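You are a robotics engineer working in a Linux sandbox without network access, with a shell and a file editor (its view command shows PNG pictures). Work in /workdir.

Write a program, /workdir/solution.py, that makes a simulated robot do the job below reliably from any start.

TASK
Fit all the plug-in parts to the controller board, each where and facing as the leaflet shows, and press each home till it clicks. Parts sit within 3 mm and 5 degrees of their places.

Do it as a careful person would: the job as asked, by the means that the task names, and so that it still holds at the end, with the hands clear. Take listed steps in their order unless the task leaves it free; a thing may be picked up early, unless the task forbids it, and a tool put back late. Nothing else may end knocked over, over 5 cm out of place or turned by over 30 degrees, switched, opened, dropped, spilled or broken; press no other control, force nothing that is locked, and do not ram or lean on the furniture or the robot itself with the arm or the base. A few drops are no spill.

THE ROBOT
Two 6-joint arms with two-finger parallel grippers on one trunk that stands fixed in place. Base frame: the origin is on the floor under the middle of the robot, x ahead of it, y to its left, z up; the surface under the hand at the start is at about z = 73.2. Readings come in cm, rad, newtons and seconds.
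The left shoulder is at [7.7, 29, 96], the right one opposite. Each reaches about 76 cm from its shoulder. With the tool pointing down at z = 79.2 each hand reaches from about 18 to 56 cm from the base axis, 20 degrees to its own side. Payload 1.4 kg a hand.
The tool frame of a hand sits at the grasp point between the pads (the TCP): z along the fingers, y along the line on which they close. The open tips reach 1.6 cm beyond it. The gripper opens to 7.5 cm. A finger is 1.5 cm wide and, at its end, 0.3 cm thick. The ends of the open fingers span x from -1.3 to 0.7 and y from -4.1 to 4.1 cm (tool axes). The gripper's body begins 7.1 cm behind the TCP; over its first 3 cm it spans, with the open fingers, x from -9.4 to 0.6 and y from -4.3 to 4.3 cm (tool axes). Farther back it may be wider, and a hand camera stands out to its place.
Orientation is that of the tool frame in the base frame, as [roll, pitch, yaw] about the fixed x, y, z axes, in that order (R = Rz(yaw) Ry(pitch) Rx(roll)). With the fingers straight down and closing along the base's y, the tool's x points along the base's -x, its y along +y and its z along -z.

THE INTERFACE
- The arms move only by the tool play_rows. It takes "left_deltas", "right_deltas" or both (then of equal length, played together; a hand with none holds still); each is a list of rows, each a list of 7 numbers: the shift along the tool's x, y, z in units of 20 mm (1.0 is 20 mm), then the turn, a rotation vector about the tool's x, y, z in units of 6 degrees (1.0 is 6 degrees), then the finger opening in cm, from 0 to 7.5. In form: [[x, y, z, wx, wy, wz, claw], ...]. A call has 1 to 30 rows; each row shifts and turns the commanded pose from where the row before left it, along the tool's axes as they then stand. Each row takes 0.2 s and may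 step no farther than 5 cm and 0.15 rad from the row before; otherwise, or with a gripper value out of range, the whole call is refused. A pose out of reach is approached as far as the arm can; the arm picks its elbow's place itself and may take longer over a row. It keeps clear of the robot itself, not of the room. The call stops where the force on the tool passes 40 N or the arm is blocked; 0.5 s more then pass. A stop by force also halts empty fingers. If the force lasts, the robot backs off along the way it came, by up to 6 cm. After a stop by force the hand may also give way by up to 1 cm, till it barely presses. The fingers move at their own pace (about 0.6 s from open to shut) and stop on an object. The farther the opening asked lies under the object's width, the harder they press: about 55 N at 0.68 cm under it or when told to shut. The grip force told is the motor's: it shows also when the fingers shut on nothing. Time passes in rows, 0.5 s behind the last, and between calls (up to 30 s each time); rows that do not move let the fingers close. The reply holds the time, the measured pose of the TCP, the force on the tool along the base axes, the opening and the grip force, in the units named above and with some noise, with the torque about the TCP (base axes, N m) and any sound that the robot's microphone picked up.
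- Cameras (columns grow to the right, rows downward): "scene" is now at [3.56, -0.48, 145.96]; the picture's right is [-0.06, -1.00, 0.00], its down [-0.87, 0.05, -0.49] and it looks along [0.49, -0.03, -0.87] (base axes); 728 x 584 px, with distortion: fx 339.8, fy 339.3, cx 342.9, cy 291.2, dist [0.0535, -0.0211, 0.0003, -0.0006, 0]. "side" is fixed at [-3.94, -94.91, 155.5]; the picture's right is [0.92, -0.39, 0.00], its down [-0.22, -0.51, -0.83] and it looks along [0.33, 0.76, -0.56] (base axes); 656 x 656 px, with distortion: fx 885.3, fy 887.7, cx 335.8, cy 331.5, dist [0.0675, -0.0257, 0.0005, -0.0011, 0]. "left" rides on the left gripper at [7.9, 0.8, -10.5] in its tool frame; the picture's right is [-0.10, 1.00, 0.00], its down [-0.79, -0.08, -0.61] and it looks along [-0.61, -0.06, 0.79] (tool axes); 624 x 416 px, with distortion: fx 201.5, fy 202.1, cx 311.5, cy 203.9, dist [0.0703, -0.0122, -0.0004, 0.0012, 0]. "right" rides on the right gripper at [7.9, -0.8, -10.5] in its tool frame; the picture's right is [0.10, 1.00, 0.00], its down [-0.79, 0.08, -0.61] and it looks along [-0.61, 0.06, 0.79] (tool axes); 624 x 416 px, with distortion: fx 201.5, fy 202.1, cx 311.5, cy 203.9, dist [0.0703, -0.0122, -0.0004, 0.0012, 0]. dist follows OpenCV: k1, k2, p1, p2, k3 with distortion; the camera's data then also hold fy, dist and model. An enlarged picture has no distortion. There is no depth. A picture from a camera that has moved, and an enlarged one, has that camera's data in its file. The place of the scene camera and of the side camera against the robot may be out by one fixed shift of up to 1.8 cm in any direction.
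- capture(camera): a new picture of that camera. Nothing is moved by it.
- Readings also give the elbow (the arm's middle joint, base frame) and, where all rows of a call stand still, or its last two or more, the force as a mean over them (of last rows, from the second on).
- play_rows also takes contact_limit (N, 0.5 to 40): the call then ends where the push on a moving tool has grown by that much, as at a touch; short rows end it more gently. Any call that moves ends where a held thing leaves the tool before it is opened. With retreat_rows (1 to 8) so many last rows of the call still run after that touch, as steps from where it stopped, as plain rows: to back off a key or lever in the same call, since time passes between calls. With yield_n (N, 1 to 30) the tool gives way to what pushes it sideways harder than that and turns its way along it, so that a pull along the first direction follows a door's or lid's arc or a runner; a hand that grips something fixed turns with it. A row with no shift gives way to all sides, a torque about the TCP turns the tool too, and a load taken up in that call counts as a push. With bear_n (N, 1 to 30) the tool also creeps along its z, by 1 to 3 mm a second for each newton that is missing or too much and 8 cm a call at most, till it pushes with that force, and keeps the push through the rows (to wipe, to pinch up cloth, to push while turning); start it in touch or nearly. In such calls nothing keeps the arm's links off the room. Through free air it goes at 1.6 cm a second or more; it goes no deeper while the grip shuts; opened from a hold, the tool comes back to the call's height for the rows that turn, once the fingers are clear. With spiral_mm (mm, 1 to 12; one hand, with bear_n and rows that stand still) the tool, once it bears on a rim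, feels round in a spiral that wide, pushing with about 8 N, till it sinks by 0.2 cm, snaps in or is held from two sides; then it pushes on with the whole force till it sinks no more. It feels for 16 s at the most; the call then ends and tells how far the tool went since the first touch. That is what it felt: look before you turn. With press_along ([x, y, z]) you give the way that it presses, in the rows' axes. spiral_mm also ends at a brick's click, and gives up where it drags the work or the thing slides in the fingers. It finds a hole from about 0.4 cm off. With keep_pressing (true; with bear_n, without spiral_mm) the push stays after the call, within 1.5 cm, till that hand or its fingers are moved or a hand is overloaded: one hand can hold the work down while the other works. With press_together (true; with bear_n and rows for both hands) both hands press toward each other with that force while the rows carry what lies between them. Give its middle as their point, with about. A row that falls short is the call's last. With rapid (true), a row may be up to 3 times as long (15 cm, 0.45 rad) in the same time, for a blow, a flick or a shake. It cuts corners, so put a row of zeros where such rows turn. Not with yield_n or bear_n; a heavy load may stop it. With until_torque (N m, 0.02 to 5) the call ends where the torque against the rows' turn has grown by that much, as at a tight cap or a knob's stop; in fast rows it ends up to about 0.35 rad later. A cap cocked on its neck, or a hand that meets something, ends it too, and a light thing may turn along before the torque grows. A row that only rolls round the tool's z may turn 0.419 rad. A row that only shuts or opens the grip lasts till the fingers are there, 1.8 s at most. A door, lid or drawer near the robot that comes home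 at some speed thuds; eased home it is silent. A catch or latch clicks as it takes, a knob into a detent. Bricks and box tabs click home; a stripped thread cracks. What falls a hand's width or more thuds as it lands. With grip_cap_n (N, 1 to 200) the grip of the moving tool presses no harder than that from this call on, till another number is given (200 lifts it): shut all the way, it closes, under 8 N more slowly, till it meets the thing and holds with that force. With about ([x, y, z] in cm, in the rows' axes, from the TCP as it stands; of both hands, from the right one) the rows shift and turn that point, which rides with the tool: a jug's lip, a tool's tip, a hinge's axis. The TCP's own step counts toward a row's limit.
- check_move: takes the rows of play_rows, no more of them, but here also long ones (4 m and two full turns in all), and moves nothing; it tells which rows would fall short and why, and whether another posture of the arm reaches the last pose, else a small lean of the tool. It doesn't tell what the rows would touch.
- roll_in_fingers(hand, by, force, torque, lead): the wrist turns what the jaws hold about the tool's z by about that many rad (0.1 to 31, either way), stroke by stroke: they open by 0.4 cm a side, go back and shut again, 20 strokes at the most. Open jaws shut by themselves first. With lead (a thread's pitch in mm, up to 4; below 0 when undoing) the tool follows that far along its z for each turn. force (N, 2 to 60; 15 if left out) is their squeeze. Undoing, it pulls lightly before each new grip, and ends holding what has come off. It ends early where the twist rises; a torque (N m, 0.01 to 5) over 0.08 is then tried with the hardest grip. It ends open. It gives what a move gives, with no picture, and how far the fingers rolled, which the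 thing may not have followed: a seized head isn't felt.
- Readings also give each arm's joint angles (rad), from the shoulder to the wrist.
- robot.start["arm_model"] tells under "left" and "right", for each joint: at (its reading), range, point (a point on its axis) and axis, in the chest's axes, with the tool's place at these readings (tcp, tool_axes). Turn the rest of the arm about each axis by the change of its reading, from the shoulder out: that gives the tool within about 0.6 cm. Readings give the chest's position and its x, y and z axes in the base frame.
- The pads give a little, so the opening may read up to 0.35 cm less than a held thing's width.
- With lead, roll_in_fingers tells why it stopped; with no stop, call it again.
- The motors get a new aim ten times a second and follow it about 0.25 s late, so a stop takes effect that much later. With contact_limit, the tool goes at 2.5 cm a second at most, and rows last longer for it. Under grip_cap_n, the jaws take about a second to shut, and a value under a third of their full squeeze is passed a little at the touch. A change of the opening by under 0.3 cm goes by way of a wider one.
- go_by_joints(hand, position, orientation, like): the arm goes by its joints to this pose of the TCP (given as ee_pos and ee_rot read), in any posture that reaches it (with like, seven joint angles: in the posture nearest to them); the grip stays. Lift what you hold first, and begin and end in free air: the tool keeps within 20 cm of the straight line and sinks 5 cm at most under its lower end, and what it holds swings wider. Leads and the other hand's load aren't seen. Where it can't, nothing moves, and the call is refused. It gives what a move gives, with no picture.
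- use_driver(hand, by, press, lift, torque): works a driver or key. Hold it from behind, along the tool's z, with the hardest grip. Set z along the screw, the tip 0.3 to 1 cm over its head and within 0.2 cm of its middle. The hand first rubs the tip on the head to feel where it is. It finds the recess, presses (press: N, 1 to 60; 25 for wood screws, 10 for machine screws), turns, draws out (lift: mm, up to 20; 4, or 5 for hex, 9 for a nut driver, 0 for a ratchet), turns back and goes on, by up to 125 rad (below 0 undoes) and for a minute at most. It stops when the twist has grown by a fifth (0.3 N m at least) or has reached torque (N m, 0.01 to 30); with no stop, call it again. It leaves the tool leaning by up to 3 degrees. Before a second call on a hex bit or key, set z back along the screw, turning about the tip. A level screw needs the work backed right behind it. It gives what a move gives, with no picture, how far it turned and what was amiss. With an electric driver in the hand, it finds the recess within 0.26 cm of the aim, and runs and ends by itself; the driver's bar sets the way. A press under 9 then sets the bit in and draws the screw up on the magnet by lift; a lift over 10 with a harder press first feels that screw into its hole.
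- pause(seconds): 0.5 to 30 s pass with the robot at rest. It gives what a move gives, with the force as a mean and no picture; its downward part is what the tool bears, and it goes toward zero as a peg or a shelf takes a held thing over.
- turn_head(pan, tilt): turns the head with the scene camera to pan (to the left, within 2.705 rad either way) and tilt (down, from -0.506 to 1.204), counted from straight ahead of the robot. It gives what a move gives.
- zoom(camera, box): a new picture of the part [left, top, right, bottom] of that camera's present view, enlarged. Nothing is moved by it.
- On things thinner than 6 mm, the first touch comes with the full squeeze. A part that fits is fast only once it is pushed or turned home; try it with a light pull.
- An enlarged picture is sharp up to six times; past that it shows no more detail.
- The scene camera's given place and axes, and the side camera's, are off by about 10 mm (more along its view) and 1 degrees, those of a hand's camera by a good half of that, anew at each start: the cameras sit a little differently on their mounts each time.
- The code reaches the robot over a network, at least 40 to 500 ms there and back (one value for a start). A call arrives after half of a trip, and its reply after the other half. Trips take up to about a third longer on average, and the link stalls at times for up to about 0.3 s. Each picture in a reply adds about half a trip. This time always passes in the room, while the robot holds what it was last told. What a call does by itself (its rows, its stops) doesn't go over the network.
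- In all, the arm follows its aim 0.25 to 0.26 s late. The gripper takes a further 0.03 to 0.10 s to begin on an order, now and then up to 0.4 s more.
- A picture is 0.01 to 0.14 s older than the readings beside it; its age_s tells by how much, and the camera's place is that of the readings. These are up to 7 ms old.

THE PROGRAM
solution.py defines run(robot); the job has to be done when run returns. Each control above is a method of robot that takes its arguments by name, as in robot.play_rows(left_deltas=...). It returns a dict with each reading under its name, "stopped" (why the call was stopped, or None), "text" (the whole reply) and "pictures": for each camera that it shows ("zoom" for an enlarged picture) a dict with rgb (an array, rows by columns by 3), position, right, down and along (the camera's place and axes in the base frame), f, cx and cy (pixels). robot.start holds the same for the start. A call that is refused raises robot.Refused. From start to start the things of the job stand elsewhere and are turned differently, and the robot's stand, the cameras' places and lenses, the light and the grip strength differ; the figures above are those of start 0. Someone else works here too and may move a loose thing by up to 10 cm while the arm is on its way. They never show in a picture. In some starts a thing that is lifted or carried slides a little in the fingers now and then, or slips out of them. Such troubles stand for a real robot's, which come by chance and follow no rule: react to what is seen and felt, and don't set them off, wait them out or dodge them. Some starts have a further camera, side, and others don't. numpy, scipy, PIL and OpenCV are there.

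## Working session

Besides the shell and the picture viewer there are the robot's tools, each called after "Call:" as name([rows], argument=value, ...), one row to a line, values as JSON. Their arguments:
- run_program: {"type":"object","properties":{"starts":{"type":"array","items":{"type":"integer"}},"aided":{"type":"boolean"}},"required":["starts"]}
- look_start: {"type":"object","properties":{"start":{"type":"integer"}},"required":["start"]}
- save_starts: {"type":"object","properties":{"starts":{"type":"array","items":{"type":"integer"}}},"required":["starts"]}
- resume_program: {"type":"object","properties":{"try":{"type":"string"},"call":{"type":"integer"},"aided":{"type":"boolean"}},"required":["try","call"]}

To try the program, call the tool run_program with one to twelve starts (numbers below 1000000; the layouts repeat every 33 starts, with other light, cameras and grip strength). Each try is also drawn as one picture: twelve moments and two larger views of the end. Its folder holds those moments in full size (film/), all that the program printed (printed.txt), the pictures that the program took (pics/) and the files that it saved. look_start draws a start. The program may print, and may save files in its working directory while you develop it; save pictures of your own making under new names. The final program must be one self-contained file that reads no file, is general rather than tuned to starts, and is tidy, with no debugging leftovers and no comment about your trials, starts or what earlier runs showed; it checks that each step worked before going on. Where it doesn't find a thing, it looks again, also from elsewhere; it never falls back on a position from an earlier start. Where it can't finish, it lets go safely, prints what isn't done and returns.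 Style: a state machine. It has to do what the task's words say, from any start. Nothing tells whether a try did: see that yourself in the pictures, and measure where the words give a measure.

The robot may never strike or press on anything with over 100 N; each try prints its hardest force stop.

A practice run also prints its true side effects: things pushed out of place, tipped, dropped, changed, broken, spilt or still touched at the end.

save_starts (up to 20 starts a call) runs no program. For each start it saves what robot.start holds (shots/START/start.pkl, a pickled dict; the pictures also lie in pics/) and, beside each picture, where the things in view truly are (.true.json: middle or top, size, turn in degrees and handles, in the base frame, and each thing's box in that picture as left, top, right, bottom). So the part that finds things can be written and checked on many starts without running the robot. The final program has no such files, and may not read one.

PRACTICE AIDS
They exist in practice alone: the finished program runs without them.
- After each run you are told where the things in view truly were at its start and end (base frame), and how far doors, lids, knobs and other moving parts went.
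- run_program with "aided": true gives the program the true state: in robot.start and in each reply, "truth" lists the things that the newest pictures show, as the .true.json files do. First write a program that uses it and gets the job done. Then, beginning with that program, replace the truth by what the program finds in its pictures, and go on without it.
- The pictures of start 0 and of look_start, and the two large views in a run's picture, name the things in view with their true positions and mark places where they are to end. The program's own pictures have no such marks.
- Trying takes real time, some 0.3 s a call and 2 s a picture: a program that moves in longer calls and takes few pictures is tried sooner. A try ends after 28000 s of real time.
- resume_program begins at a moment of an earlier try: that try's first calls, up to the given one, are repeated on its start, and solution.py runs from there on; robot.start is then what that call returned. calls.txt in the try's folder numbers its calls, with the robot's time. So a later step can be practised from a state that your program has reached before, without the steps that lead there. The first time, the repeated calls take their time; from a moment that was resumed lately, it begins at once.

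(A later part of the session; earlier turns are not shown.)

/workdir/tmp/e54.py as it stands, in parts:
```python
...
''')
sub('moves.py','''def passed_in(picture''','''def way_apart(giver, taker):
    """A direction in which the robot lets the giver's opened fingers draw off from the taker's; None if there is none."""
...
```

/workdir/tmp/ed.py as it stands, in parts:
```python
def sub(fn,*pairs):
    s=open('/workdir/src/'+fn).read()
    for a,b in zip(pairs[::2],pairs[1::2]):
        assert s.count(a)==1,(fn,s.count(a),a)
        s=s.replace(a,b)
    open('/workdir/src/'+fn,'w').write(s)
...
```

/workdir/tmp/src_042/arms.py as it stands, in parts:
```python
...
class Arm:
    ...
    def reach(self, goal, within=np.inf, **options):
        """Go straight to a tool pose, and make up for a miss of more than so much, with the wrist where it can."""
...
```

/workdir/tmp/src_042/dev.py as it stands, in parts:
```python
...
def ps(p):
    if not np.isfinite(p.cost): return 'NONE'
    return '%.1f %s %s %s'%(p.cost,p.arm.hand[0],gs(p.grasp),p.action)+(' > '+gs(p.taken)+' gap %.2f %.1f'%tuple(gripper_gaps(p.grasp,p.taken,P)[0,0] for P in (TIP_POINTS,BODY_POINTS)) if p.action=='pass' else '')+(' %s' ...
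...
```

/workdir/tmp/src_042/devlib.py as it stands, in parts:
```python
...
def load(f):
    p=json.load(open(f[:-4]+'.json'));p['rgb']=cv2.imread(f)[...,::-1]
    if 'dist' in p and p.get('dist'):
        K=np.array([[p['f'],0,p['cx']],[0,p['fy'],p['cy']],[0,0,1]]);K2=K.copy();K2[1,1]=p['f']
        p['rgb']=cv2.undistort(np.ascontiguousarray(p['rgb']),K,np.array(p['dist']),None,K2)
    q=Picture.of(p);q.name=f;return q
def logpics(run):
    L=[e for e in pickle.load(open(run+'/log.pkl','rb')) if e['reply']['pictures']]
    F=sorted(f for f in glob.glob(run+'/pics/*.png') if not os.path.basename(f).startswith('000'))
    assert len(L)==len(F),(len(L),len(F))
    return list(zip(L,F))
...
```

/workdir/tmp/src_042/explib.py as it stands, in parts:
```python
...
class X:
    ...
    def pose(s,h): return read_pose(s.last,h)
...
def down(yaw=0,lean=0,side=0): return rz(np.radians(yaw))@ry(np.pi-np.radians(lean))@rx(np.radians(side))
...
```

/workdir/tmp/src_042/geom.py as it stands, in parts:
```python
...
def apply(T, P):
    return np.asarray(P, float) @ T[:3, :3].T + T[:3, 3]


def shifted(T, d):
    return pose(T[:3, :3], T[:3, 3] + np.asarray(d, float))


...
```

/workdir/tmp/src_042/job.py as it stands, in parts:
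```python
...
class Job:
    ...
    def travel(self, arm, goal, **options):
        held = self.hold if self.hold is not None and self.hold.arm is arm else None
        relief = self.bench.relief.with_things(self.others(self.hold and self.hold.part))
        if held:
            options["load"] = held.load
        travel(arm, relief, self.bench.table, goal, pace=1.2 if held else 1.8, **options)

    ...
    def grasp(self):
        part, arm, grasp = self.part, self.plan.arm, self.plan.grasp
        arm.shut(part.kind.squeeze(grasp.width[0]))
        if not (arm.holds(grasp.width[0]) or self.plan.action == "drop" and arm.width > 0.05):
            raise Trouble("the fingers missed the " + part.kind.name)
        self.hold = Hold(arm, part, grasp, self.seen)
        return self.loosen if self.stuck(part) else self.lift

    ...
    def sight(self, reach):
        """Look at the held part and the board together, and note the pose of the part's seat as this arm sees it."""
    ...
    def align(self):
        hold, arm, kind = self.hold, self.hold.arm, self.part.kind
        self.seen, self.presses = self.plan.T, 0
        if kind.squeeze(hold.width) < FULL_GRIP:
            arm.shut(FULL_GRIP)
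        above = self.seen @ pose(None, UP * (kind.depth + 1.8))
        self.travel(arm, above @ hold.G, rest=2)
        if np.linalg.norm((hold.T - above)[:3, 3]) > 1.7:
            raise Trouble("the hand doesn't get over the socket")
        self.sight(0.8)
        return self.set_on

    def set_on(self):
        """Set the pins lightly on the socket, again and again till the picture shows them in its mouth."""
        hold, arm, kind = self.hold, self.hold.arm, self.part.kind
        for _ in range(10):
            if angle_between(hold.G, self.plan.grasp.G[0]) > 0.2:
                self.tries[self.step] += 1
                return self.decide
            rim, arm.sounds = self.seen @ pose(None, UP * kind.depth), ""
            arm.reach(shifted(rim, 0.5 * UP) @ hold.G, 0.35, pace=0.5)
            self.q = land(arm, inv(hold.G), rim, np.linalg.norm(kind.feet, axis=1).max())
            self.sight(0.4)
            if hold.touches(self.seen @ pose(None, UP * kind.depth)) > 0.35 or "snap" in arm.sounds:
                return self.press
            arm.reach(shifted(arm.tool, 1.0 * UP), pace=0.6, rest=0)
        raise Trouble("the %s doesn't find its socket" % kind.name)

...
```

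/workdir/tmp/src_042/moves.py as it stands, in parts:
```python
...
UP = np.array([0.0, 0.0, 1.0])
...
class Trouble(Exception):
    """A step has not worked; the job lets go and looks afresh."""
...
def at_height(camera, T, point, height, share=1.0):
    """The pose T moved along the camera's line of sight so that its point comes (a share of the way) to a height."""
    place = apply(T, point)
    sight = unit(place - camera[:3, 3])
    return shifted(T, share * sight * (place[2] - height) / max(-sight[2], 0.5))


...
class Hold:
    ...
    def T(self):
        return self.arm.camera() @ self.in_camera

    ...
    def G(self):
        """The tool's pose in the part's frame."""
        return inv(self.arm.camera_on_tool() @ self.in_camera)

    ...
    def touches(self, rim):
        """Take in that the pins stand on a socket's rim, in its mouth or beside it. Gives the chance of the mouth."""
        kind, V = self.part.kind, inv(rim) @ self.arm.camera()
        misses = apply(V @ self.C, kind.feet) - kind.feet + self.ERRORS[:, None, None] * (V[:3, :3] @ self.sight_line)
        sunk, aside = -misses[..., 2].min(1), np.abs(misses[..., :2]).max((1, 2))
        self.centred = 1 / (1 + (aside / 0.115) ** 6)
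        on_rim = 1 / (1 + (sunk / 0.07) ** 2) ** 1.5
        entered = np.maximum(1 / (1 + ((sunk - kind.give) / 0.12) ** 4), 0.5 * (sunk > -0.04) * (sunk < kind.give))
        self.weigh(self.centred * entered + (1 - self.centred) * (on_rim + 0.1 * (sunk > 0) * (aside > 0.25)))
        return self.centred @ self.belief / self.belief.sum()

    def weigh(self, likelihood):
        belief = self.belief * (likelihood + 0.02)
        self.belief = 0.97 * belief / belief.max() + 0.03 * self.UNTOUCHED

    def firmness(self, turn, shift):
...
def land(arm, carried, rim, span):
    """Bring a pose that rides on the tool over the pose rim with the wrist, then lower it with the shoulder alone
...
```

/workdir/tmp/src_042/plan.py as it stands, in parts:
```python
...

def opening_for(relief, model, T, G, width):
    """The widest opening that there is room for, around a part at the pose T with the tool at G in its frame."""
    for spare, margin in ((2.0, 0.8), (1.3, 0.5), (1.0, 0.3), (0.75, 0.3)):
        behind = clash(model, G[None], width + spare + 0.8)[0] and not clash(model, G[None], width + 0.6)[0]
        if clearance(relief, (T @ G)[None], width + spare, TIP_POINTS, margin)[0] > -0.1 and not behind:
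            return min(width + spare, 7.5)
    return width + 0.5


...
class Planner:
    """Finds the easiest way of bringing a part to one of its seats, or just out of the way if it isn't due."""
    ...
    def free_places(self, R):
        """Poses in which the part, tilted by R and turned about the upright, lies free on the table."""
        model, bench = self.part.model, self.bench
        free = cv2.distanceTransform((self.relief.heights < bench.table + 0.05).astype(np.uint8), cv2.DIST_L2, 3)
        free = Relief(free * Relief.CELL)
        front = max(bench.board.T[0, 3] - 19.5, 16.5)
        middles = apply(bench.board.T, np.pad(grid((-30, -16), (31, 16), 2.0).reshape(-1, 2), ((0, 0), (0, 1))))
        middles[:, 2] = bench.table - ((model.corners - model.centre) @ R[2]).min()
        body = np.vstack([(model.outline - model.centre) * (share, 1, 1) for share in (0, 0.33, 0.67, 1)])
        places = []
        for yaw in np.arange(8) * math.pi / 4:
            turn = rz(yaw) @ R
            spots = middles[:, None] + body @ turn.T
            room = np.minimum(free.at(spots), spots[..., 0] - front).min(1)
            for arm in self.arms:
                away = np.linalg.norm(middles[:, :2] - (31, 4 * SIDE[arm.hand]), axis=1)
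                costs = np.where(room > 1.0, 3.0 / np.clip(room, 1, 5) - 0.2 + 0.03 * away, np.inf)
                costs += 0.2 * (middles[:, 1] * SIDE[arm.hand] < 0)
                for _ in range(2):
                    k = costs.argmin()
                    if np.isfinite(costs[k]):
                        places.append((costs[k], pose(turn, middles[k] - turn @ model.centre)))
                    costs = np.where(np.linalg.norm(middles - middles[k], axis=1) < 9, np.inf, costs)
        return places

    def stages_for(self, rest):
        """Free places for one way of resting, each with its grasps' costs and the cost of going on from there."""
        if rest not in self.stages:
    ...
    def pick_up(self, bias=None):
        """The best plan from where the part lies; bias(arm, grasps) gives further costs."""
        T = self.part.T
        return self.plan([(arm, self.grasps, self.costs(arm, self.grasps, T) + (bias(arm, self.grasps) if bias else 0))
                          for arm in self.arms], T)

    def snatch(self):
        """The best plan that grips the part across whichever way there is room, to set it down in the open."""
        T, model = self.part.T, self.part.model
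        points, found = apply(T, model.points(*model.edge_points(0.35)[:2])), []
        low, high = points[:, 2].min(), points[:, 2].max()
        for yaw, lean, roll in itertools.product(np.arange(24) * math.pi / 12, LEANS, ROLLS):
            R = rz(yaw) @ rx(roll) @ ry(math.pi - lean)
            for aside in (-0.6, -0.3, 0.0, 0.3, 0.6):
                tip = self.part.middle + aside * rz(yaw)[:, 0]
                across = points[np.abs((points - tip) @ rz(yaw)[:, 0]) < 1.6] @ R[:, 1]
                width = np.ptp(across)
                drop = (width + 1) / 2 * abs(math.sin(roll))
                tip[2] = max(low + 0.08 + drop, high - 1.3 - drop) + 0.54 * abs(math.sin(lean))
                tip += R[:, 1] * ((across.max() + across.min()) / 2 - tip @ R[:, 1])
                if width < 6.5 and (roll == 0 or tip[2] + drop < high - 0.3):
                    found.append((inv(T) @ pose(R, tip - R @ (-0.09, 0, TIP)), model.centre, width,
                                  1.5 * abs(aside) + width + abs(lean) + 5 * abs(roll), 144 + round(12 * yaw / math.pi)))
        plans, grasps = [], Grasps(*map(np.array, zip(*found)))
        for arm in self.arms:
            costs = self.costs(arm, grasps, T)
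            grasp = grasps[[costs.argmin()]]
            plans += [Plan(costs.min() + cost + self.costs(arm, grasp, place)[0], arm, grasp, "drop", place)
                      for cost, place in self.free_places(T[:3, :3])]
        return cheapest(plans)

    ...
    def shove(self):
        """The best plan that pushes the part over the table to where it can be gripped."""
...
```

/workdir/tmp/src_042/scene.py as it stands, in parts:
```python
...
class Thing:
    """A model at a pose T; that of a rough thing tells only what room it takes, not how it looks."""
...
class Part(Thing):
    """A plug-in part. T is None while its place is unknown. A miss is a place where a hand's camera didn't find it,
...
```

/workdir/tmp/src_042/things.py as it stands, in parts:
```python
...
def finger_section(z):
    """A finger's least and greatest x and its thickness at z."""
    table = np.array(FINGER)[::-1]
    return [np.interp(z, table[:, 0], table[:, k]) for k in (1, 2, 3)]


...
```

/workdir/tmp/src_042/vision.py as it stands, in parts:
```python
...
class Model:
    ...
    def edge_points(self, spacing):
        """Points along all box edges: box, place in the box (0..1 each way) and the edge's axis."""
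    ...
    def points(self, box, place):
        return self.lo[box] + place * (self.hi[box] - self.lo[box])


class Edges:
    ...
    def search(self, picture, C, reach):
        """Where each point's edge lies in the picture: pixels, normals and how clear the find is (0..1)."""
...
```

View /workdir/tmp/m.jpg

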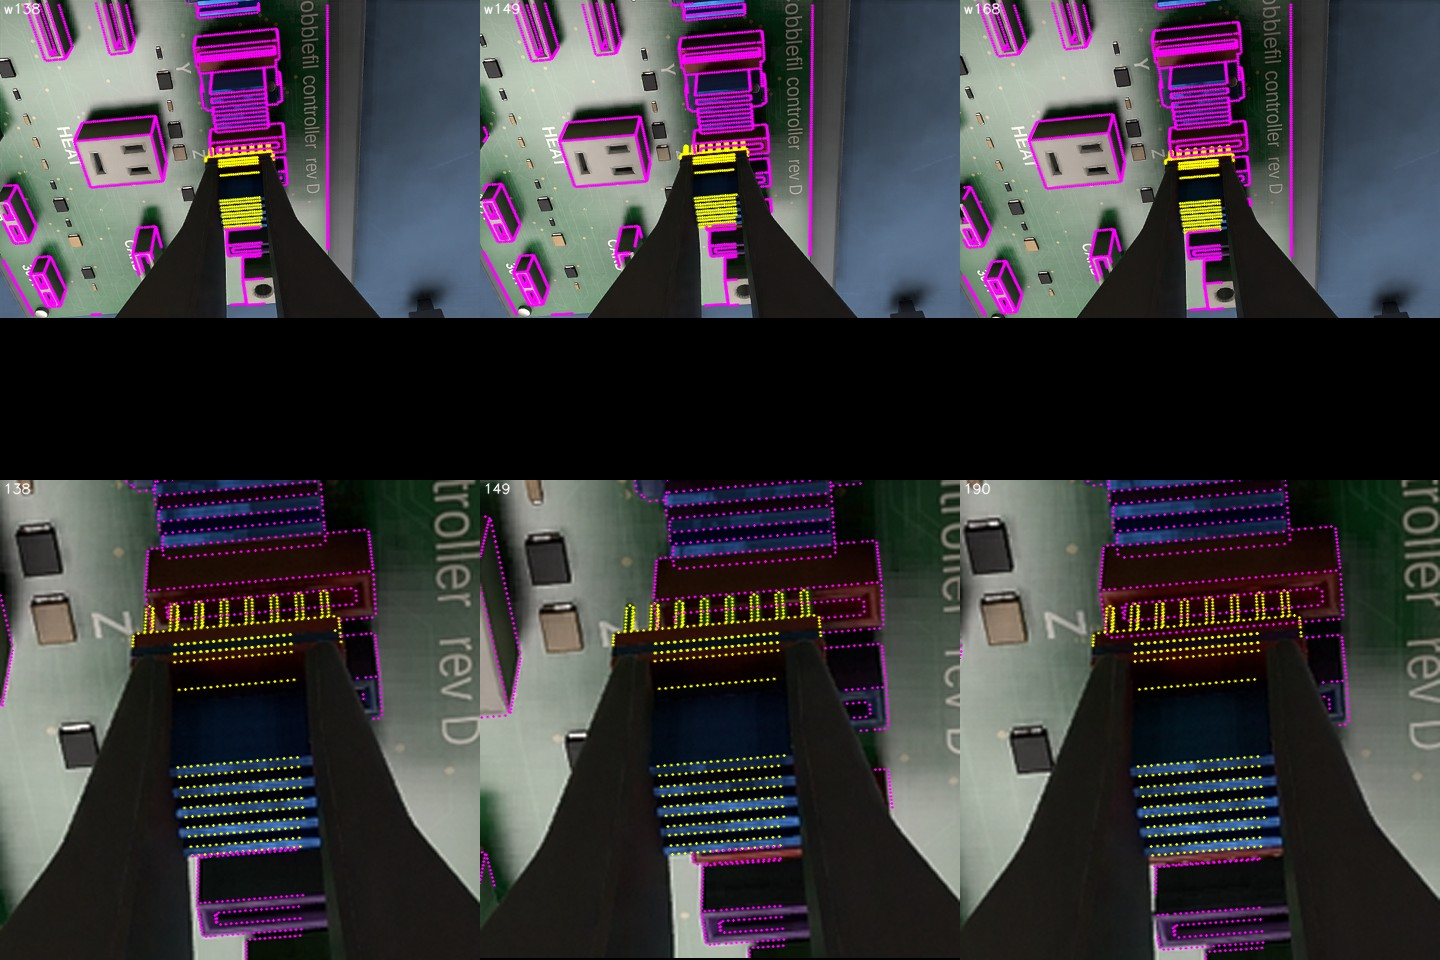

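```bash
cd /workdir && cat > tmp/touch.py <<'E'
import sys,glob,re,numpy as np,collections
seqs=[]
for f in sorted(sum((glob.glob('/workdir/runs/%s_*/dev.txt'%r) for r in sys.argv[1:]),[])):
    cur=None
    for l in open(f):
        if '] align' in l: cur=[];seqs.append((f.split('/')[-2],l.split('align')[1].strip(),cur))
        m=re.search(r'TOUCH (\S+) \[([^\]]*)\].* e (\S+)',l)
        if m and cur is not None: cur.append([float(m[1]),*map(float,m[2].split()),float(m[3])])
print(sorted(collections.Counter(len(s[2]) for s in seqs).items()))
A=np.array([a+b for _,_,s in seqs for a,b in zip(s,s[1:]) if a[0]<.35])
print(len(A))
for k in (1,2): print('corr',np.corrcoef(A[:,k],A[:,k+5])[0,1],np.polyfit(A[:,k],A[:,k+5],1),A[:,k].std(),A[:,k+5].std())
B=np.array([a+b+c for _,_,s in seqs for a,b,c in zip(s,s[1:],s[2:]) if a[0]<.35 and b[0]<.35])
print(len(B))
for k in (1,2): print(np.linalg.lstsq(B[:,[k,k+5]],B[:,k+10],rcond=None)[0])
for r,k,s in seqs:
    if len(s)>4: print(r,k,' '.join('(%.2f %.2f %.2f|%.1f)'%(*x[1:4],x[4]) for x in s[:7]))
E
python tmp/touch.py 042 037 036 035 | cut -c1-260
```

```text
[(0, 11), (1, 316), (2, 105), (3, 47), (4, 18), (5, 14), (6, 5), (7, 6), (8, 4), (9, 1), (10, 7), (11, 3), (12, 1), (13, 1)]
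466
corr 0.3635766494305018 [0.29085719 0.00568579] 0.2754995429361113 0.22039650861522508
corr 0.42608587437403905 [ 0.34028458 -0.01794716] 0.3189371320430997 0.25471247513393597
261
[0.06723473 0.3128809 ]
[0.19079527 0.28759643]
035_start34 green plug (-0.23 0.04 -0.02|-0.1) (0.00 0.23 0.01|-0.1) (-0.20 -0.06 -0.02|-0.1) (-0.15 -0.08 -0.00|-0.1) (-0.15 0.12 -0.01|-0.1) (-0.28 0.11 0.01|-0.1) (-0.02 -0.01 -0.02|-0.1)
035_start38 green plug (0.04 -0.20 0.00|-0.1) (0.07 -0.18 0.02|-0.1) (-0.01 -0.21 0.01|-0.1) (-0.04 -0.18 0.01|-0.1) (-0.10 0.05 -0.07|-0.1)
035_start38 red fuse (-0.28 -0.04 -0.01|-0.2) (0.10 -0.08 0.01|-0.2) (-0.11 0.11 -0.16|-0.2) (-0.19 0.05 -0.15|-0.2) (-0.31 0.16 0.00|-0.4) (-0.03 -0.07 0.06|-0.3)
035_start42 blue driver (0.29 -0.06 -0.92|-0.1) (-0.17 0.46 -0.13|-0.1) (0.28 -0.05 -0.93|-0.1) (0.29 -0.15 -0.91|-0.1) (0.18 -0.13 -0.00|-0.4) (-0.09 -0.35 0.03|-0.4) (0.07 -0.02 -0.23|-0.3)
035_start42 blue driver (-0.05 -0.21 0.00|-0.7) (-0.22 0.16 -0.02|-0.7) (-0.21 0.10 -0.03|-0.8) (-0.21 -0.16 0.01|-0.8) (-0.05 0.13 -0.03|-0.8) (-0.20 -0.20 0.01|-0.8) (0.17 0.44 0.39|-0.8)
035_start42 processor (0.18 -0.04 0.01|-0.5) (0.08 0.28 -0.36|-0.5) (-0.01 -0.03 -0.12|-0.6) (0.13 -0.02 -0.36|-0.6) (0.14 -0.01 -0.35|-0.6) (0.12 -0.03 -0.11|-0.8) (0.12 -0.03 -0.12|-0.8)
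035_start44 relay (-0.41 0.14 0.03|0.3) (-0.10 0.12 0.01|0.3) (-0.02 0.19 0.00|0.3) (-0.08 0.17 0.01|0.3) (-0.07 0.22 0.01|0.3) (-0.02 0.05 0.00|0.3) (-0.12 0.22 0.01|0.3)
036_start57 blue driver (-0.14 0.07 0.01|-0.1) (-0.02 0.16 -0.06|-0.1) (-0.05 0.14 -0.03|-0.2) (0.08 0.17 -0.03|-0.2) (0.20 0.17 -0.00|-0.2) (-0.12 0.26 0.02|-0.2) (0.06 0.08 -0.04|-0.2)
036_start68 blue driver (-0.01 -0.36 -0.66|-0.1) (-0.02 -0.34 -0.83|-0.1) (-0.20 -0.15 -0.08|-0.8) (0.15 -0.09 0.17|-0.8) (0.08 -0.26 0.04|-0.6) (0.18 -0.07 0.01|-0.6) (0.18 0.05 0.02|-0.6)
036_start71 orange plug (0.22 -0.19 0.00|-0.1) (0.17 0.00 -0.01|-0.1) (0.28 -0.22 -0.00|-0.1) (-0.22 0.31 0.04|-0.1) (-0.10 -0.01 -0.05|-0.1)
036_start71 red fuse (-0.10 0.07 -0.15|-0.0) (0.02 0.38 -0.36|-0.3) (0.13 0.13 -0.02|-0.1) (0.12 0.15 -0.01|-0.1) (-0.26 0.17 -0.06|-0.1) (-0.06 0.14 0.06|-0.1) (-0.11 0.08 -0.11|-0.1)
036_start74 green fuse (-0.10 -0.07 -0.24|-0.0) (-0.24 -0.19 0.00|-0.4) (-0.24 -0.50 -0.78|-0.4) (-0.05 -0.17 -0.00|-0.4) (0.16 -0.16 0.01|-0.4) (0.11 0.02 -0.04|-0.4)
037_start70 blue driver (-0.43 -0.56 -0.86|-0.1) (-0.13 -0.14 -0.13|-0.2) (-0.48 -0.87 -0.83|-0.2) (-0.19 -0.30 -0.01|-0.4) (-0.09 -0.06 0.04|-0.3)
037_start70 blue driver (0.63 -0.14 -0.71|-0.1) (0.13 -0.48 -0.80|-0.1) (0.23 -0.26 -0.77|-0.1) (0.27 -0.24 -0.73|-0.1) (-0.08 -0.16 -0.01|-0.8) (-0.10 0.07 0.01|-0.8)
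037_start70 purple driver (0.08 0.08 -0.16|-0.1) (0.21 0.10 0.01|-0.3) (-0.10 0.17 0.02|-0.3) (-0.26 0.02 -0.60|-0.2) (-0.01 0.03 -0.06|-0.2)
037_start72 green fuse (-0.31 0.07 -0.00|-0.0) (-0.35 0.08 0.00|-0.0) (0.65 0.81 -0.88|-0.0) (-0.27 0.10 -0.12|-0.0) (-0.02 0.11 -0.03|-0.0)
037_start75 blue driver (0.18 0.00 0.01|-0.2) (0.19 0.00 -0.10|-0.2) (0.17 0.13 -0.01|-0.3) (0.16 0.03 -0.00|-0.3) (0.17 -0.03 0.04|-0.3) (0.17 0.17 0.01|-0.3) (0.18 0.07 -0.02|-0.3)
037_start75 relay (-0.03 0.15 0.02|0.1) (0.15 0.10 0.01|0.1) (-0.11 0.19 -0.00|0.1) (-0.01 0.18 0.01|0.1) (0.00 -0.06 -0.09|0.1)
037_start78 blue driver (-0.37 -0.50 -0.68|-0.1) (0.13 -0.35 -0.28|-0.1) (-0.20 -0.28 0.02|-0.4) (-0.16 -0.40 0.01|-0.4) (0.24 -0.34 -0.55|-0.4) (0.23 -0.44 -0.54|-0.4) (0.33 -0.15 -0.79|-0.4)
037_start78 processor (-0.12 0.04 0.03|-0.1) (0.01 0.03 0.01|-0.1) (0.32 -0.47 -0.46|-0.1) (0.42 -0.34 -0.34|-0.1) (0.01 0.06 -0.05|-0.1)
037_start78 card (0.29 0.41 -0.59|-0.1) (0.23 0.23 0.03|0.1) (0.25 0.11 0.03|0.1) (0.28 -0.10 0.01|0.1) (0.24 -0.09 0.02|0.1) (-0.03 0.11 -0.43|0.0)
037_start78 green plug (-0.06 -0.27 0.05|0.0) (0.03 0.40 0.09|0.1) (-0.21 0.13 0.03|0.3) (-0.10 -0.12 0.01|0.2) (-0.07 -0.07 -0.09|0.2)
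037_start78 grey plug (-0.00 0.13 -0.01|-0.1) (0.12 0.15 0.00|-0.1) (-0.02 -0.01 -0.03|-0.1) (-0.03 -0.02 -0.51|-0.1) (0.31 0.02 0.00|-0.7) (0.31 0.02 0.02|-0.7) (0.32 0.02 0.04|-0.7)
037_start78 red fuse (-0.27 0.06 0.02|0.1) (-0.17 0.06 0.03|0.1) (0.09 0.25 -0.18|0.1) (0.84 0.96 -1.02|0.1) (0.11 0.24 -0.01|-0.1) (-0.17 0.05 0.00|-0.1) (-0.14 0.25 0.02|-0.1)
037_start79 blue driver (0.26 -0.01 -0.62|0.1) (-0.36 0.07 0.03|-0.6) (-0.04 0.01 -0.13|-0.8) (0.16 0.01 0.01|0.2) (0.16 0.13 0.00|0.2) (0.21 -0.00 -0.03|0.2) (0.16 0.01 -0.02|0.2)
037_start79 red fuse (0.01 -0.21 -0.01|-0.3) (-0.14 0.01 -0.03|-0.3) (-0.28 0.07 0.01|-0.3) (-0.25 -0.03 -0.01|-0.3) (-0.14 -0.04 -0.03|-0.3) (-0.26 -0.08 0.02|-0.3) (0.05 -0.00 -0.00|-0.2)
037_start83 green fuse (-0.09 -0.13 -0.13|-0.1) (-0.79 -0.86 -0.98|-0.1) (-0.20 -0.26 -0.00|-0.4) (0.25 -0.01 -0.01|-0.3) (0.07 -0.03 -0.03|-0.4)
042_start101 green fuse (-0.10 -0.06 -0.19|-0.0) (-0.23 -0.19 -0.04|-0.3) (0.08 0.06 0.07|-0.3) (0.13 0.03 -0.01|-0.2) (-0.08 -0.14 -0.12|-0.2) (0.04 0.03 0.00|-0.2) (-0.06 0.06 -0.13|-0.2)
042_start119 blue driver (0.14 -0.26 -0.31|-0.1) (-0.25 -0.50 -0.02|-0.5) (-0.01 -0.13 -0.08|-0.5) (0.27 -0.30 -0.37|-0.5) (0.15 -0.18 0.02|-0.5) (0.31 -0.27 -0.63|-0.5) (-0.05 -0.17 0.01|-0.5)
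042_start119 blue driver (0.07 -0.00 -0.14|-0.0) (0.42 -0.64 -0.81|-0.2) (0.32 -0.51 -0.57|-0.2) (0.33 -0.53 -0.54|-0.2) (0.32 -0.42 -0.55|-0.2) (-0.25 -0.08 -0.00|-0.2) (-0.28 -0.29 -0.57|-0.2)
042_start119 blue driver (0.10 -0.11 -0.12|-0.2) (0.01 -0.14 -0.10|-0.4) (0.17 -0.06 0.01|-0.4) (0.26 -0.33 -0.05|-0.5) (0.19 -0.23 -0.03|-0.5) (0.17 -0.37 -0.02|-0.5) (0.14 -0.07 -0.01|-0.5)
042_start119 red fuse (0.64 0.89 -0.90|-0.1) (0.48 0.88 -0.88|-0.1) (0.50 0.78 -0.76|-0.1) (0.26 0.24 -0.27|-0.2) (0.00 0.05 0.01|-0.6)
042_start119 green fuse (-0.27 -0.60 -0.98|-0.1) (-0.37 -0.61 -0.86|-0.1) (-0.48 -0.77 -0.93|-0.1) (-0.29 -0.65 -0.85|-0.1) (-0.24 -0.55 -0.64|-0.1) (0.29 -0.04 -0.39|-0.1) (-0.51 -0.63 -0.81|-0.1)
042_start93 orange plug (-0.07 -0.25 0.02|-0.0) (0.11 -0.30 -0.02|-0.1) (-0.10 0.32 0.03|0.2) (-0.06 -0.32 0.01|-0.0) (0.05 0.41 -0.02|0.2) (-0.24 0.12 0.01|0.2) (-0.22 0.27 0.02|0.2)
042_start96 blue driver (-0.07 0.01 -0.16|-0.1) (-0.08 -0.04 -0.15|-0.1) (-0.47 -0.58 -0.91|-0.2) (-0.33 -0.31 -0.92|-0.2) (-0.02 -0.11 -0.11|-0.3)
042_start96 blue driver (-0.65 -0.85 -0.83|-0.1) (0.31 0.07 -0.32|-0.1) (0.21 -0.00 -0.01|-0.1) (-0.55 -1.26 -0.75|-0.1) (0.31 0.25 -0.58|-0.1) (0.31 -0.07 -0.40|-0.1) (0.01 0.11 -0.04|-0.2)
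042_start96 blue driver (0.26 -0.14 -0.62|-0.1) (0.21 -0.19 -0.01|-0.4) (0.05 -0.17 0.01|-0.4) (-0.11 0.13 0.02|-0.4) (0.05 0.08 -0.10|-0.4)
042_start97 blue driver (-0.92 -1.95 -0.89|-0.1) (-0.07 -0.59 -0.62|-0.1) (-0.05 -0.47 -0.42|-0.1) (-0.59 -0.99 -0.87|-0.1) (-0.84 -1.46 -0.89|-0.1) (0.06 -0.61 0.02|-0.4) (-0.01 -0.36 -0.13|-0.4)
042_start97 green plug (-0.09 0.17 -0.00|-0.1) (-0.03 0.21 -0.03|-0.2) (-0.18 0.13 -0.01|-0.2) (-0.03 0.18 0.01|-0.2) (0.00 -0.02 -0.04|-0.2)
042_start97 green fuse (-0.08 0.12 -0.15|-0.1) (-0.47 -0.13 0.02|-0.2) (-1.99 -1.94 -1.84|-0.2) (-0.35 -0.07 0.00|-0.2) (-0.10 0.04 -0.05|-0.2)
042_start98 blue driver (-0.43 -0.38 -0.98|-0.1) (-0.42 -0.31 -0.53|-0.1) (-0.49 -0.66 -0.86|-0.1) (-0.53 -0.69 -0.95|-0.1) (-0.34 -0.45 -0.72|-0.1) (-0.26 -0.15 -0.01|-0.3) (-0.23 0.03 0.00|-0.3)
042_start98 green fuse (-0.06 0.03 0.01|0.1) (0.29 0.05 -0.02|-0.0) (0.05 -0.01 -0.05|-0.0) (-0.18 -0.00 0.02|0.1) (0.47 0.23 -0.01|-0.1) (0.08 0.07 -0.04|-0.0)
```

```bash
cd /workdir && cat > tmp/touch2.py <<'E'
import sys,glob,re,numpy as np,collections
rows=[];bykind=collections.defaultdict(list)
for f in sorted(sum((glob.glob('/workdir/runs/%s_*/dev.txt'%r) for r in sys.argv[1:]),[])):
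    out=[];arm=None;last=None;n=0
    for l in open(f):
        m=re.search(r'next \S+ (\w) (\S+).* fit',l)
        if m: arm=m[1];g=m[2];n=0
        m=re.search(r'TOUCH (\S+) \[([^\]]*)\].* e (\S+)',l)
        if m: last=float(m[3]);n+=1
        m=re.match(r'Fitted the (.*) \(',l)
        if m: out.append((arm,m[1],last,n));bykind[m[1].split()[-1],g[0]].append((last,n))
    print(f.split('/')[-2][4:],' '.join('%s%s%+.1f%s'%(a,k.split()[-1][0].upper(),e,'*'*(n>1)) for a,k,e,n in out))
for k,v in sorted(bykind.items()):
    v=np.array(v);print(k,len(v),'e mean %.2f sd %.2f  touches %.1f'%(v[:,0].mean(),v[:,0].std(),v[:,1].mean()))
E
python tmp/touch2.py 042 037 036 | cut -c1-200
```

```text
start51 rD-0.1 rD-0.2* rD-0.1 rD-0.2 rP-0.1 rR+0.1* rC-0.2 rP-0.0 rP-0.2* rP-0.0 lF+0.0 lF-0.2* rB+0.1
start57 lD-0.2* lD+0.0 rD-0.3* rD-0.2* lP-0.0* rR+0.0* lC-0.2* rP-0.1* lP-0.1 lP+0.0* lF-0.1 rF-0.3* lB-0.1
start66 lD-0.1* lD-0.1 lD-0.0 rD-0.1 lP-0.1 rR-0.1 lC-0.2 rP-0.0 lP-0.1 rP-0.0 lF-0.2 rF-0.1 rB-0.1
start67 rD-0.1 lD-0.1* rD-0.1 rD-0.2* rP-0.0 rR+0.1* rC-0.2* lP-0.1* rP+0.0 lP-0.0 lF-0.1* lF+0.0 rB+0.0
start68 lD-0.1 lD-0.1 lD-0.1 lP-0.1 lR-0.2* lC-0.2* lP-0.1 lP-0.4* rP+0.2* lF-0.5* lB-0.0
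start71 rD-0.1* rD+0.0 rD-0.1* rD+0.0* lP-0.2* lR+0.1* lC-0.2 lP-0.1 rP-0.1* rP-0.0* lF-0.1* rF+0.0* rB+0.0*
start74 lD-0.2 lD-0.2 rD-0.1* rD-0.1 lP-0.1 rR+0.1* lC-0.2* rP-0.1* rP+0.0 rP+0.0 rF-0.1 lF-0.4* rB+0.0*
start80 lD+0.1* lD-0.0 lD+0.0 lD-0.4* lP-0.1 rR+0.2* lC-0.0 rP-0.1 lP-0.0 rP-0.0 lF-0.1 rF-0.3* lB+0.0
start69 rD-0.1* rD-0.0 rD-0.1* rD+0.0 rP+0.0 lR+0.0 lC+0.0* rP-0.1 rP-0.1 lP-0.4* lF-0.1 rF-0.1 rB-0.1
start70 lD-0.3* rD-0.1 rD-0.8* rD-0.2* lP-0.0* rR+0.0 lC-0.1 rP+0.1* lP+0.0 lP+0.0 lF-0.0 rF-0.0 rB-0.1
start72 rD-0.1 rD-0.1 rD-0.1 rD-0.1 lP-0.1 lR+0.0* lC-0.1 lP-0.1 lP-0.2* lP-0.4* lF-0.1 lF-0.0* rB-0.0
start73 lD-0.3* lD-0.1 lD-0.0 lD-0.0 lP-0.0 lR-0.0 lC-0.1 rP-0.1 rP-0.1 rP-0.0 lF-0.3* rF-0.1 lB+0.0*
start75 rD-0.1 rD-0.1 rD-0.3* rD-0.1* rP-0.0* rR+0.1* rC-0.1 rP+0.1 rP-0.0 rP-0.0 rF-0.2 rF-0.3 rB-0.1*
start76 rD-0.0 lD-0.0 rD-0.1* rD-0.1 lP+0.0 rR-0.1 lC-0.1 lP-0.1 lP-0.2* rP-0.0 lF+0.0 rF-0.1 lB-0.0
start77 lD-0.1 lD-0.0* rD-0.0 rD-0.2* lP-0.1 rR-0.0 lC-0.1 rP-0.1 lP-0.1* rP-0.1 rF-0.2* lF-0.2 rB-0.1
start78 lD-0.1 lD-0.2* rD-0.1 rD-0.0 lP-0.1 rR-0.0 lC+0.0* rP+0.2* rP-0.1 lP-0.3* lF-0.1* lF-0.4* rB-0.0
start79 lD-0.2* lD+0.2* lD-0.2 rD-0.0 lP-0.0* lR+0.2* lC-0.1 lP+0.1* rP+0.1* rP-0.2* lF-0.2* rF-0.1 lB+0.0
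start81 rD-0.1 rD-0.1 rD-0.1* rD+0.0 rP-0.1 rR-0.0* rC-0.0 rP-0.1 rP-0.1 lP-0.4* lF-0.0* rF+0.3* rB-0.1
start83 rD-0.1* rD-0.0 rD-0.1 rD-0.1 rP-0.0 rR-0.0 lC+0.0 rP+0.1 rP+0.0 rP-0.0 rF-0.2* lF-0.4* lB-0.1*
start85 lD-0.3* lD-0.1 lD-0.0 lD-0.0 lP-0.1* lR+0.1* lC-0.1 lP-0.1 lP+0.2* lP+0.0 rF-0.1 rF-0.1 rB-0.1
start101 lD-0.1 lD-0.1 lD-0.1 lD-0.1 lP-0.1 lR-0.1 lC+0.0 rP+0.2* lP-0.1 rP-0.1 rF-0.1 rF+0.0* lB-0.0
start102 rD+0.0 rD-0.0 rD-0.0 rD-0.2* rP+0.0 lR+0.1* lC-0.0* rP-0.1 rP-0.1 lF-0.0 rF+0.0 rB+0.0
start103 lD-0.4* rD-0.3* rD+0.0 rD-0.3* lP-0.0 rR+0.1* lC-0.1 rP+0.1* lP+0.0 rP-0.1 lF+0.2 lF-0.1 rB-0.1
start107 lD-0.2 lD-0.2 lD+0.0 rD-0.3* lP-0.1* rR+0.1 lC-0.1 rP+0.0 rP-0.0 lP-0.0 rF-0.3* lF-0.2* rB-0.0
start113 lD-0.1* lD-0.0 rD-0.0 lD-0.4* lP-0.1 rR-0.0 lC-0.1 rP-0.1 lP-0.0 rP-0.0 lF-0.3* lF-0.6* lB-0.0*
start115 lD-0.4* rD-0.4* rD-0.0 rD-0.1 rP+0.0* lR+0.0* lC+0.0* lP-0.1 rP+0.3* rP-0.0 lF-0.3* lF-0.2 rB-0.0
start119 lD-0.1 lD-0.1* lD-0.0 lD-0.2 lP-0.1 lR-0.1* lC-0.1 rP-0.1 rP-0.1* rP-0.1 lF-0.6* rF-0.1 lB-0.1
start93 lD-0.1 lD+0.1* rD-0.1 lD-0.2* lP-0.1* rR+0.1* lC+0.0* lP-0.1 rP+0.2* rP-0.1 rF-0.1 lF-0.0 rB-0.0
start96 lD-0.3* lD-0.2* rD-0.4* rD-0.1* lP-0.0 lR+0.2* lC-0.0* lP-0.2* lP-0.1 rP-0.1 rF-0.1 rF-0.1 rB-0.1
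start97 lD-0.1 lD-0.6* lD+0.0 rD-0.1* lP-0.0 rR+0.0 lC-0.1 lP-0.2* lP-0.1* lP-0.1* lF-0.2* lF-0.2* lB-0.1
start98 lD-0.3* rD-0.0 rD-0.1 lD-0.1 lP-0.1 rR+0.2* lC-0.0* lP-0.2* rP-0.0 lP-0.1 rF-0.0 rF-0.4* rB+0.0*
start99 lD-0.1 lD-0.1 lD-0.0 rD-0.0 lP-0.1 rR-0.1* lC-0.1 rP+0.0 lP-0.1 lP-0.1 lF-0.1* rF-0.1 rB-0.1
('bridge', 'x') 5 e mean -0.09 sd 0.03  touches 1.2
('bridge', 'y') 27 e mean -0.03 sd 0.04  touches 1.3
('card', 'x') 31 e mean -0.08 sd 0.07  touches 1.5
('card', 'y') 1 e mean 0.02 sd 0.00  touches 1.0
('driver', 'x') 54 e mean -0.07 sd 0.10  touches 1.6
('driver', 'y') 73 e mean -0.17 sd 0.14  touches 2.1
('fuse', 'y') 63 e mean -0.15 sd 0.17  touches 2.3
('plug', 'x') 45 e mean 0.01 sd 0.12  touches 1.6
('plug', 'y') 50 e mean -0.11 sd 0.09  touches 1.7
('processor', 'y') 32 e mean -0.06 sd 0.05  touches 1.5
('relay', 'x') 19 e mean 0.06 sd 0.10  touches 2.2
('relay', 'y') 13 e mean -0.02 sd 0.10  touches 1.5
```

```bash
cd /workdir && cat > tmp/e50.py <<'E'
exec(open('/workdir/tmp/ed.py').read())
sub('moves.py',
'''        entered = np.maximum(1 / (1 + ((sunk - kind.give) / 0.12) ** 4), 0.5 * (sunk > -0.04) * (sunk < kind.give))
        self.weigh(self.centred * entered + (1 - self.centred) * (on_rim + 0.1 * (sunk > 0) * (aside > 0.25)))
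''',
'''        entered = np.maximum(1 / (1 + ((sunk - kind.give) / 0.12) ** 4), 0.5 * (sunk > -0.04) * (sunk < kind.give))
        beside, ends = 0.1 * (aside > 0.25), misses.mean(1)
        fall = ends[self.belief.argmax()]
        if fall[2] < -0.3 - kind.give:
            passed = ends[:, :2] - np.outer(ends[:, 2], fall[:2] / fall[2])
            beside = 0.3 * (1 - 1 / (1 + (np.linalg.norm(passed, axis=1) / 0.3) ** 4)) * ((passed * ends[:, :2]).sum(1) > 0)
        self.weigh(self.centred * entered + (1 - self.centred) * (on_rim + beside * (sunk > 0)))
''',
'''        """Take in that the pins stand on a socket's rim, in its mouth or beside it. Gives the chance of the mouth."""''',
'''        """Take in that the pins, aimed at a socket's mouth, stand in it, on its rim, or have passed the rim on their way down.
        Gives the chance of the mouth."""''',
'''    """The pose T moved along the camera's line of sight so that its point comes (a share of the way) to a height."""''',
'''    """The pose T moved along the camera's line of sight so that its point comes (a share of the way) to a height;
    less far along a flat line, where the height tells little of the distance."""''',
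"(place[2] - height) / max(-sight[2], 0.5))","(place[2] - height) * -sight[2] / max(-sight[2], 0.5) ** 2)",
)
sub('job.py',
'''        self.travel(arm, above @ hold.G, rest=2)
        if np.linalg.norm((hold.T - above)[:3, 3]) > 1.7:
            raise Trouble("the hand doesn't get over the socket")
        self.sight(0.8)
        return self.set_on
''',
'''        for _ in range(2):
            self.travel(arm, above @ hold.G, rest=2)
            if np.linalg.norm((hold.T - above)[:3, 3]) < 1.7:
                self.sight(0.8)
                return self.set_on
            if arm.reply["stopped"]:
                break
        raise Trouble("the hand doesn't get over the socket")
''',
'''        """Set the pins lightly on the socket, again and again till the picture shows them in its mouth."""
        hold, arm, kind = self.hold, self.hold.arm, self.part.kind
''',
'''        """Set the pins lightly on the socket, leaning against the misses so far, till the picture shows them in its mouth."""
        hold, arm, kind, drift = self.hold, self.hold.arm, self.part.kind, np.zeros(3)
''',
'''            arm.reach(shifted(rim, 0.5 * UP) @ hold.G, 0.35, pace=0.5)
            self.q = land(arm, inv(hold.G), rim, np.linalg.norm(kind.feet, axis=1).max())
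            self.sight(0.4)
            if hold.touches(self.seen @ pose(None, UP * kind.depth)) > 0.35 or "snap" in arm.sounds:
                return self.press
''',
'''            arm.reach(shifted(rim, 0.5 * UP - drift) @ hold.G, 0.35, pace=0.5)
            self.q = land(arm, inv(hold.G), shifted(rim, -drift), np.linalg.norm(kind.feet, axis=1).max())
            self.sight(0.4)
            rim = self.seen @ pose(None, UP * kind.depth)
            miss = (hold.T - rim)[:3, 3]
            if hold.touches(rim) > 0.35 or "snap" in arm.sounds:
                return self.press
            drift = 0.8 * drift + 0.35 * np.clip(miss, -0.25, 0.25) * (1, 1, 0) * (abs(miss[2]) < 0.2)
''')
sub('plan.py',
'''                if width < 6.5 and (roll == 0 or tip[2] + drop < high - 0.3):
                    found.append((inv(T) @ pose(R, tip - R @ (-0.09, 0, TIP)), model.centre, width,
                                  1.5 * abs(aside) + width + abs(lean) + 5 * abs(roll), 144 + round(12 * yaw / math.pi)))
''',
'''                tool = pose(R, tip - R @ (-0.09, 0, TIP))
                if width < 6.5 and (roll == 0 or tip[2] + drop < high - 0.3):
                    wedge = max(width - width_between_pads(apply(inv(tool), points)), 0)
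                    found.append((inv(T) @ tool, model.centre, width, abs(aside) + width + 6 * min(wedge, 1) + abs(lean) + 5 * abs(roll),
                                  144 + round(12 * yaw / math.pi)))
''',
'''def opening_for(''',
'''def width_between_pads(points):
    """How wide the share of some points (tool axes) is that lies well between the pads. What is wider beside them squirts out."""
    x, y, z = points.T
    least, greatest = finger_section(z)[:2]
    y = y[(z < TIP - 0.1) & (x > least + 0.1) & (x < greatest - 0.1)]
    return np.ptp(y) if len(y) else 0.0


def opening_for(''')
E
python tmp/e50.py; cat > tmp/q3.py <<'E'
import sys;sys.path.insert(0,'/workdir/src')
from devlib import *
from job import *
import dev,time
L=pickle.load(open(glob.glob('/workdir/runs/042_start102')[0]+'/log.pkl','rb'));b=L['bench']
class R: start=pickle.load(open('shots/3/start.pkl','rb'))
arms=[Arm(R,h) for h in SIDE];arms[0].partner,arms[1].partner=arms[::-1]
for a,e in zip(arms,L['errors']): a.errors=e
for e in L['log']:
  if e['n'] in (516,530,555,574):
    p=Part(KINDS[e['kind']]);p.T=e['T']
    others=[Thing(KINDS[k].model,T) for k,T in e['others']]
    P=Planner(arms,b,p,others,[b.board.T@pose(None,STEPS[9][2])],True)
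    t=time.time();a=P.snatch();t1=time.time()-t;s=P.shove()
    print(e['n'],p.middle,p.T[:3,:3].T.round(2).tolist(),'%.1fs'%t1,dev.ps(P.pick_up()),'|',dev.ps(a),'|',s.cost)
    if a.arm:
        tool=p.T@a.grasp.G[0];pts=apply(inv(tool),apply(p.T,p.model.points(*p.model.edge_points(0.35)[:2])))
        print('   z',tool[:3,2],'y',tool[:3,1],'y in part',a.grasp.G[0,:3,1],'w',a.grasp.width,width_between_pads(pts),'tip-mid',apply(tool,[-.09,0,1.6])-p.middle)
E
python tmp/q3.py
```

```text
516 [ 65.47 -35.38  74.21] [[0.26, 0.97, 0.0], [-0.97, 0.26, 0.0], [-0.0, -0.0, 1.0]] 0.6s 4.8 r x-30+ tip[0.0, -0.31, 1.14] put [34. -7. 73.] | 4.6 r ?+165+ tip[-0.0, -0.01, 1.01] drop [34. -7. 73.] | 2.3565193941491183
   z [ 0.46 -0.12 -0.88] y [ 0.26  0.97 -0.  ] y in part [ 1.  0. -0.] w [1.09] 1.0926531769828003 tip-mid [-0.   -0.   -0.01]
530 [ 62.84 -44.85  73.73] [[0.0, -0.0, -1.0], [-0.77, 0.63, -0.0], [0.63, 0.77, 0.0]] 0.3s NONE | 6.3 r ?+0+ tip[0.21, 0.18, 1.17] drop [34. -8. 74.] | 2.9298656615061613
   z [ 0.46  0.12 -0.88] y [-0.26  0.97 -0.  ] y in part [-0.    0.81  0.58] w [1.94] 1.9374060873698866 tip-mid [-0.06  0.23 -0.21]
555 [ 72.96 -45.13  73.93] [[-0.98, -0.18, -0.0], [0.0, -0.0, -1.0], [0.18, -0.98, 0.0]] 0.3s NONE | 11.4 r ?+165+ tip[0.28, 0.14, 0.91] drop [33. -7. 74.] | inf
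   z [ 0.71 -0.19 -0.68] y [0.26 0.97 0.  ] y in part [-0.43 -0.   -0.9 ] w [2.29] 2.166001526196279 tip-mid [-0.29  0.06 -0.15]
574 [ 72.96 -45.13  73.95] [[-0.99, -0.17, 0.02], [-0.02, 0.0, -1.0], [0.17, -0.99, -0.01]] 0.3s NONE | 11.3 r ?+165+ tip[0.28, 0.15, 0.92] drop [33. -7. 74.] | inf
   z [ 0.71 -0.19 -0.68] y [0.26 0.97 0.  ] y in part [-0.42 -0.   -0.91] w [2.29] 2.168203296076893 tip-mid [-0.29  0.06 -0.15]
```

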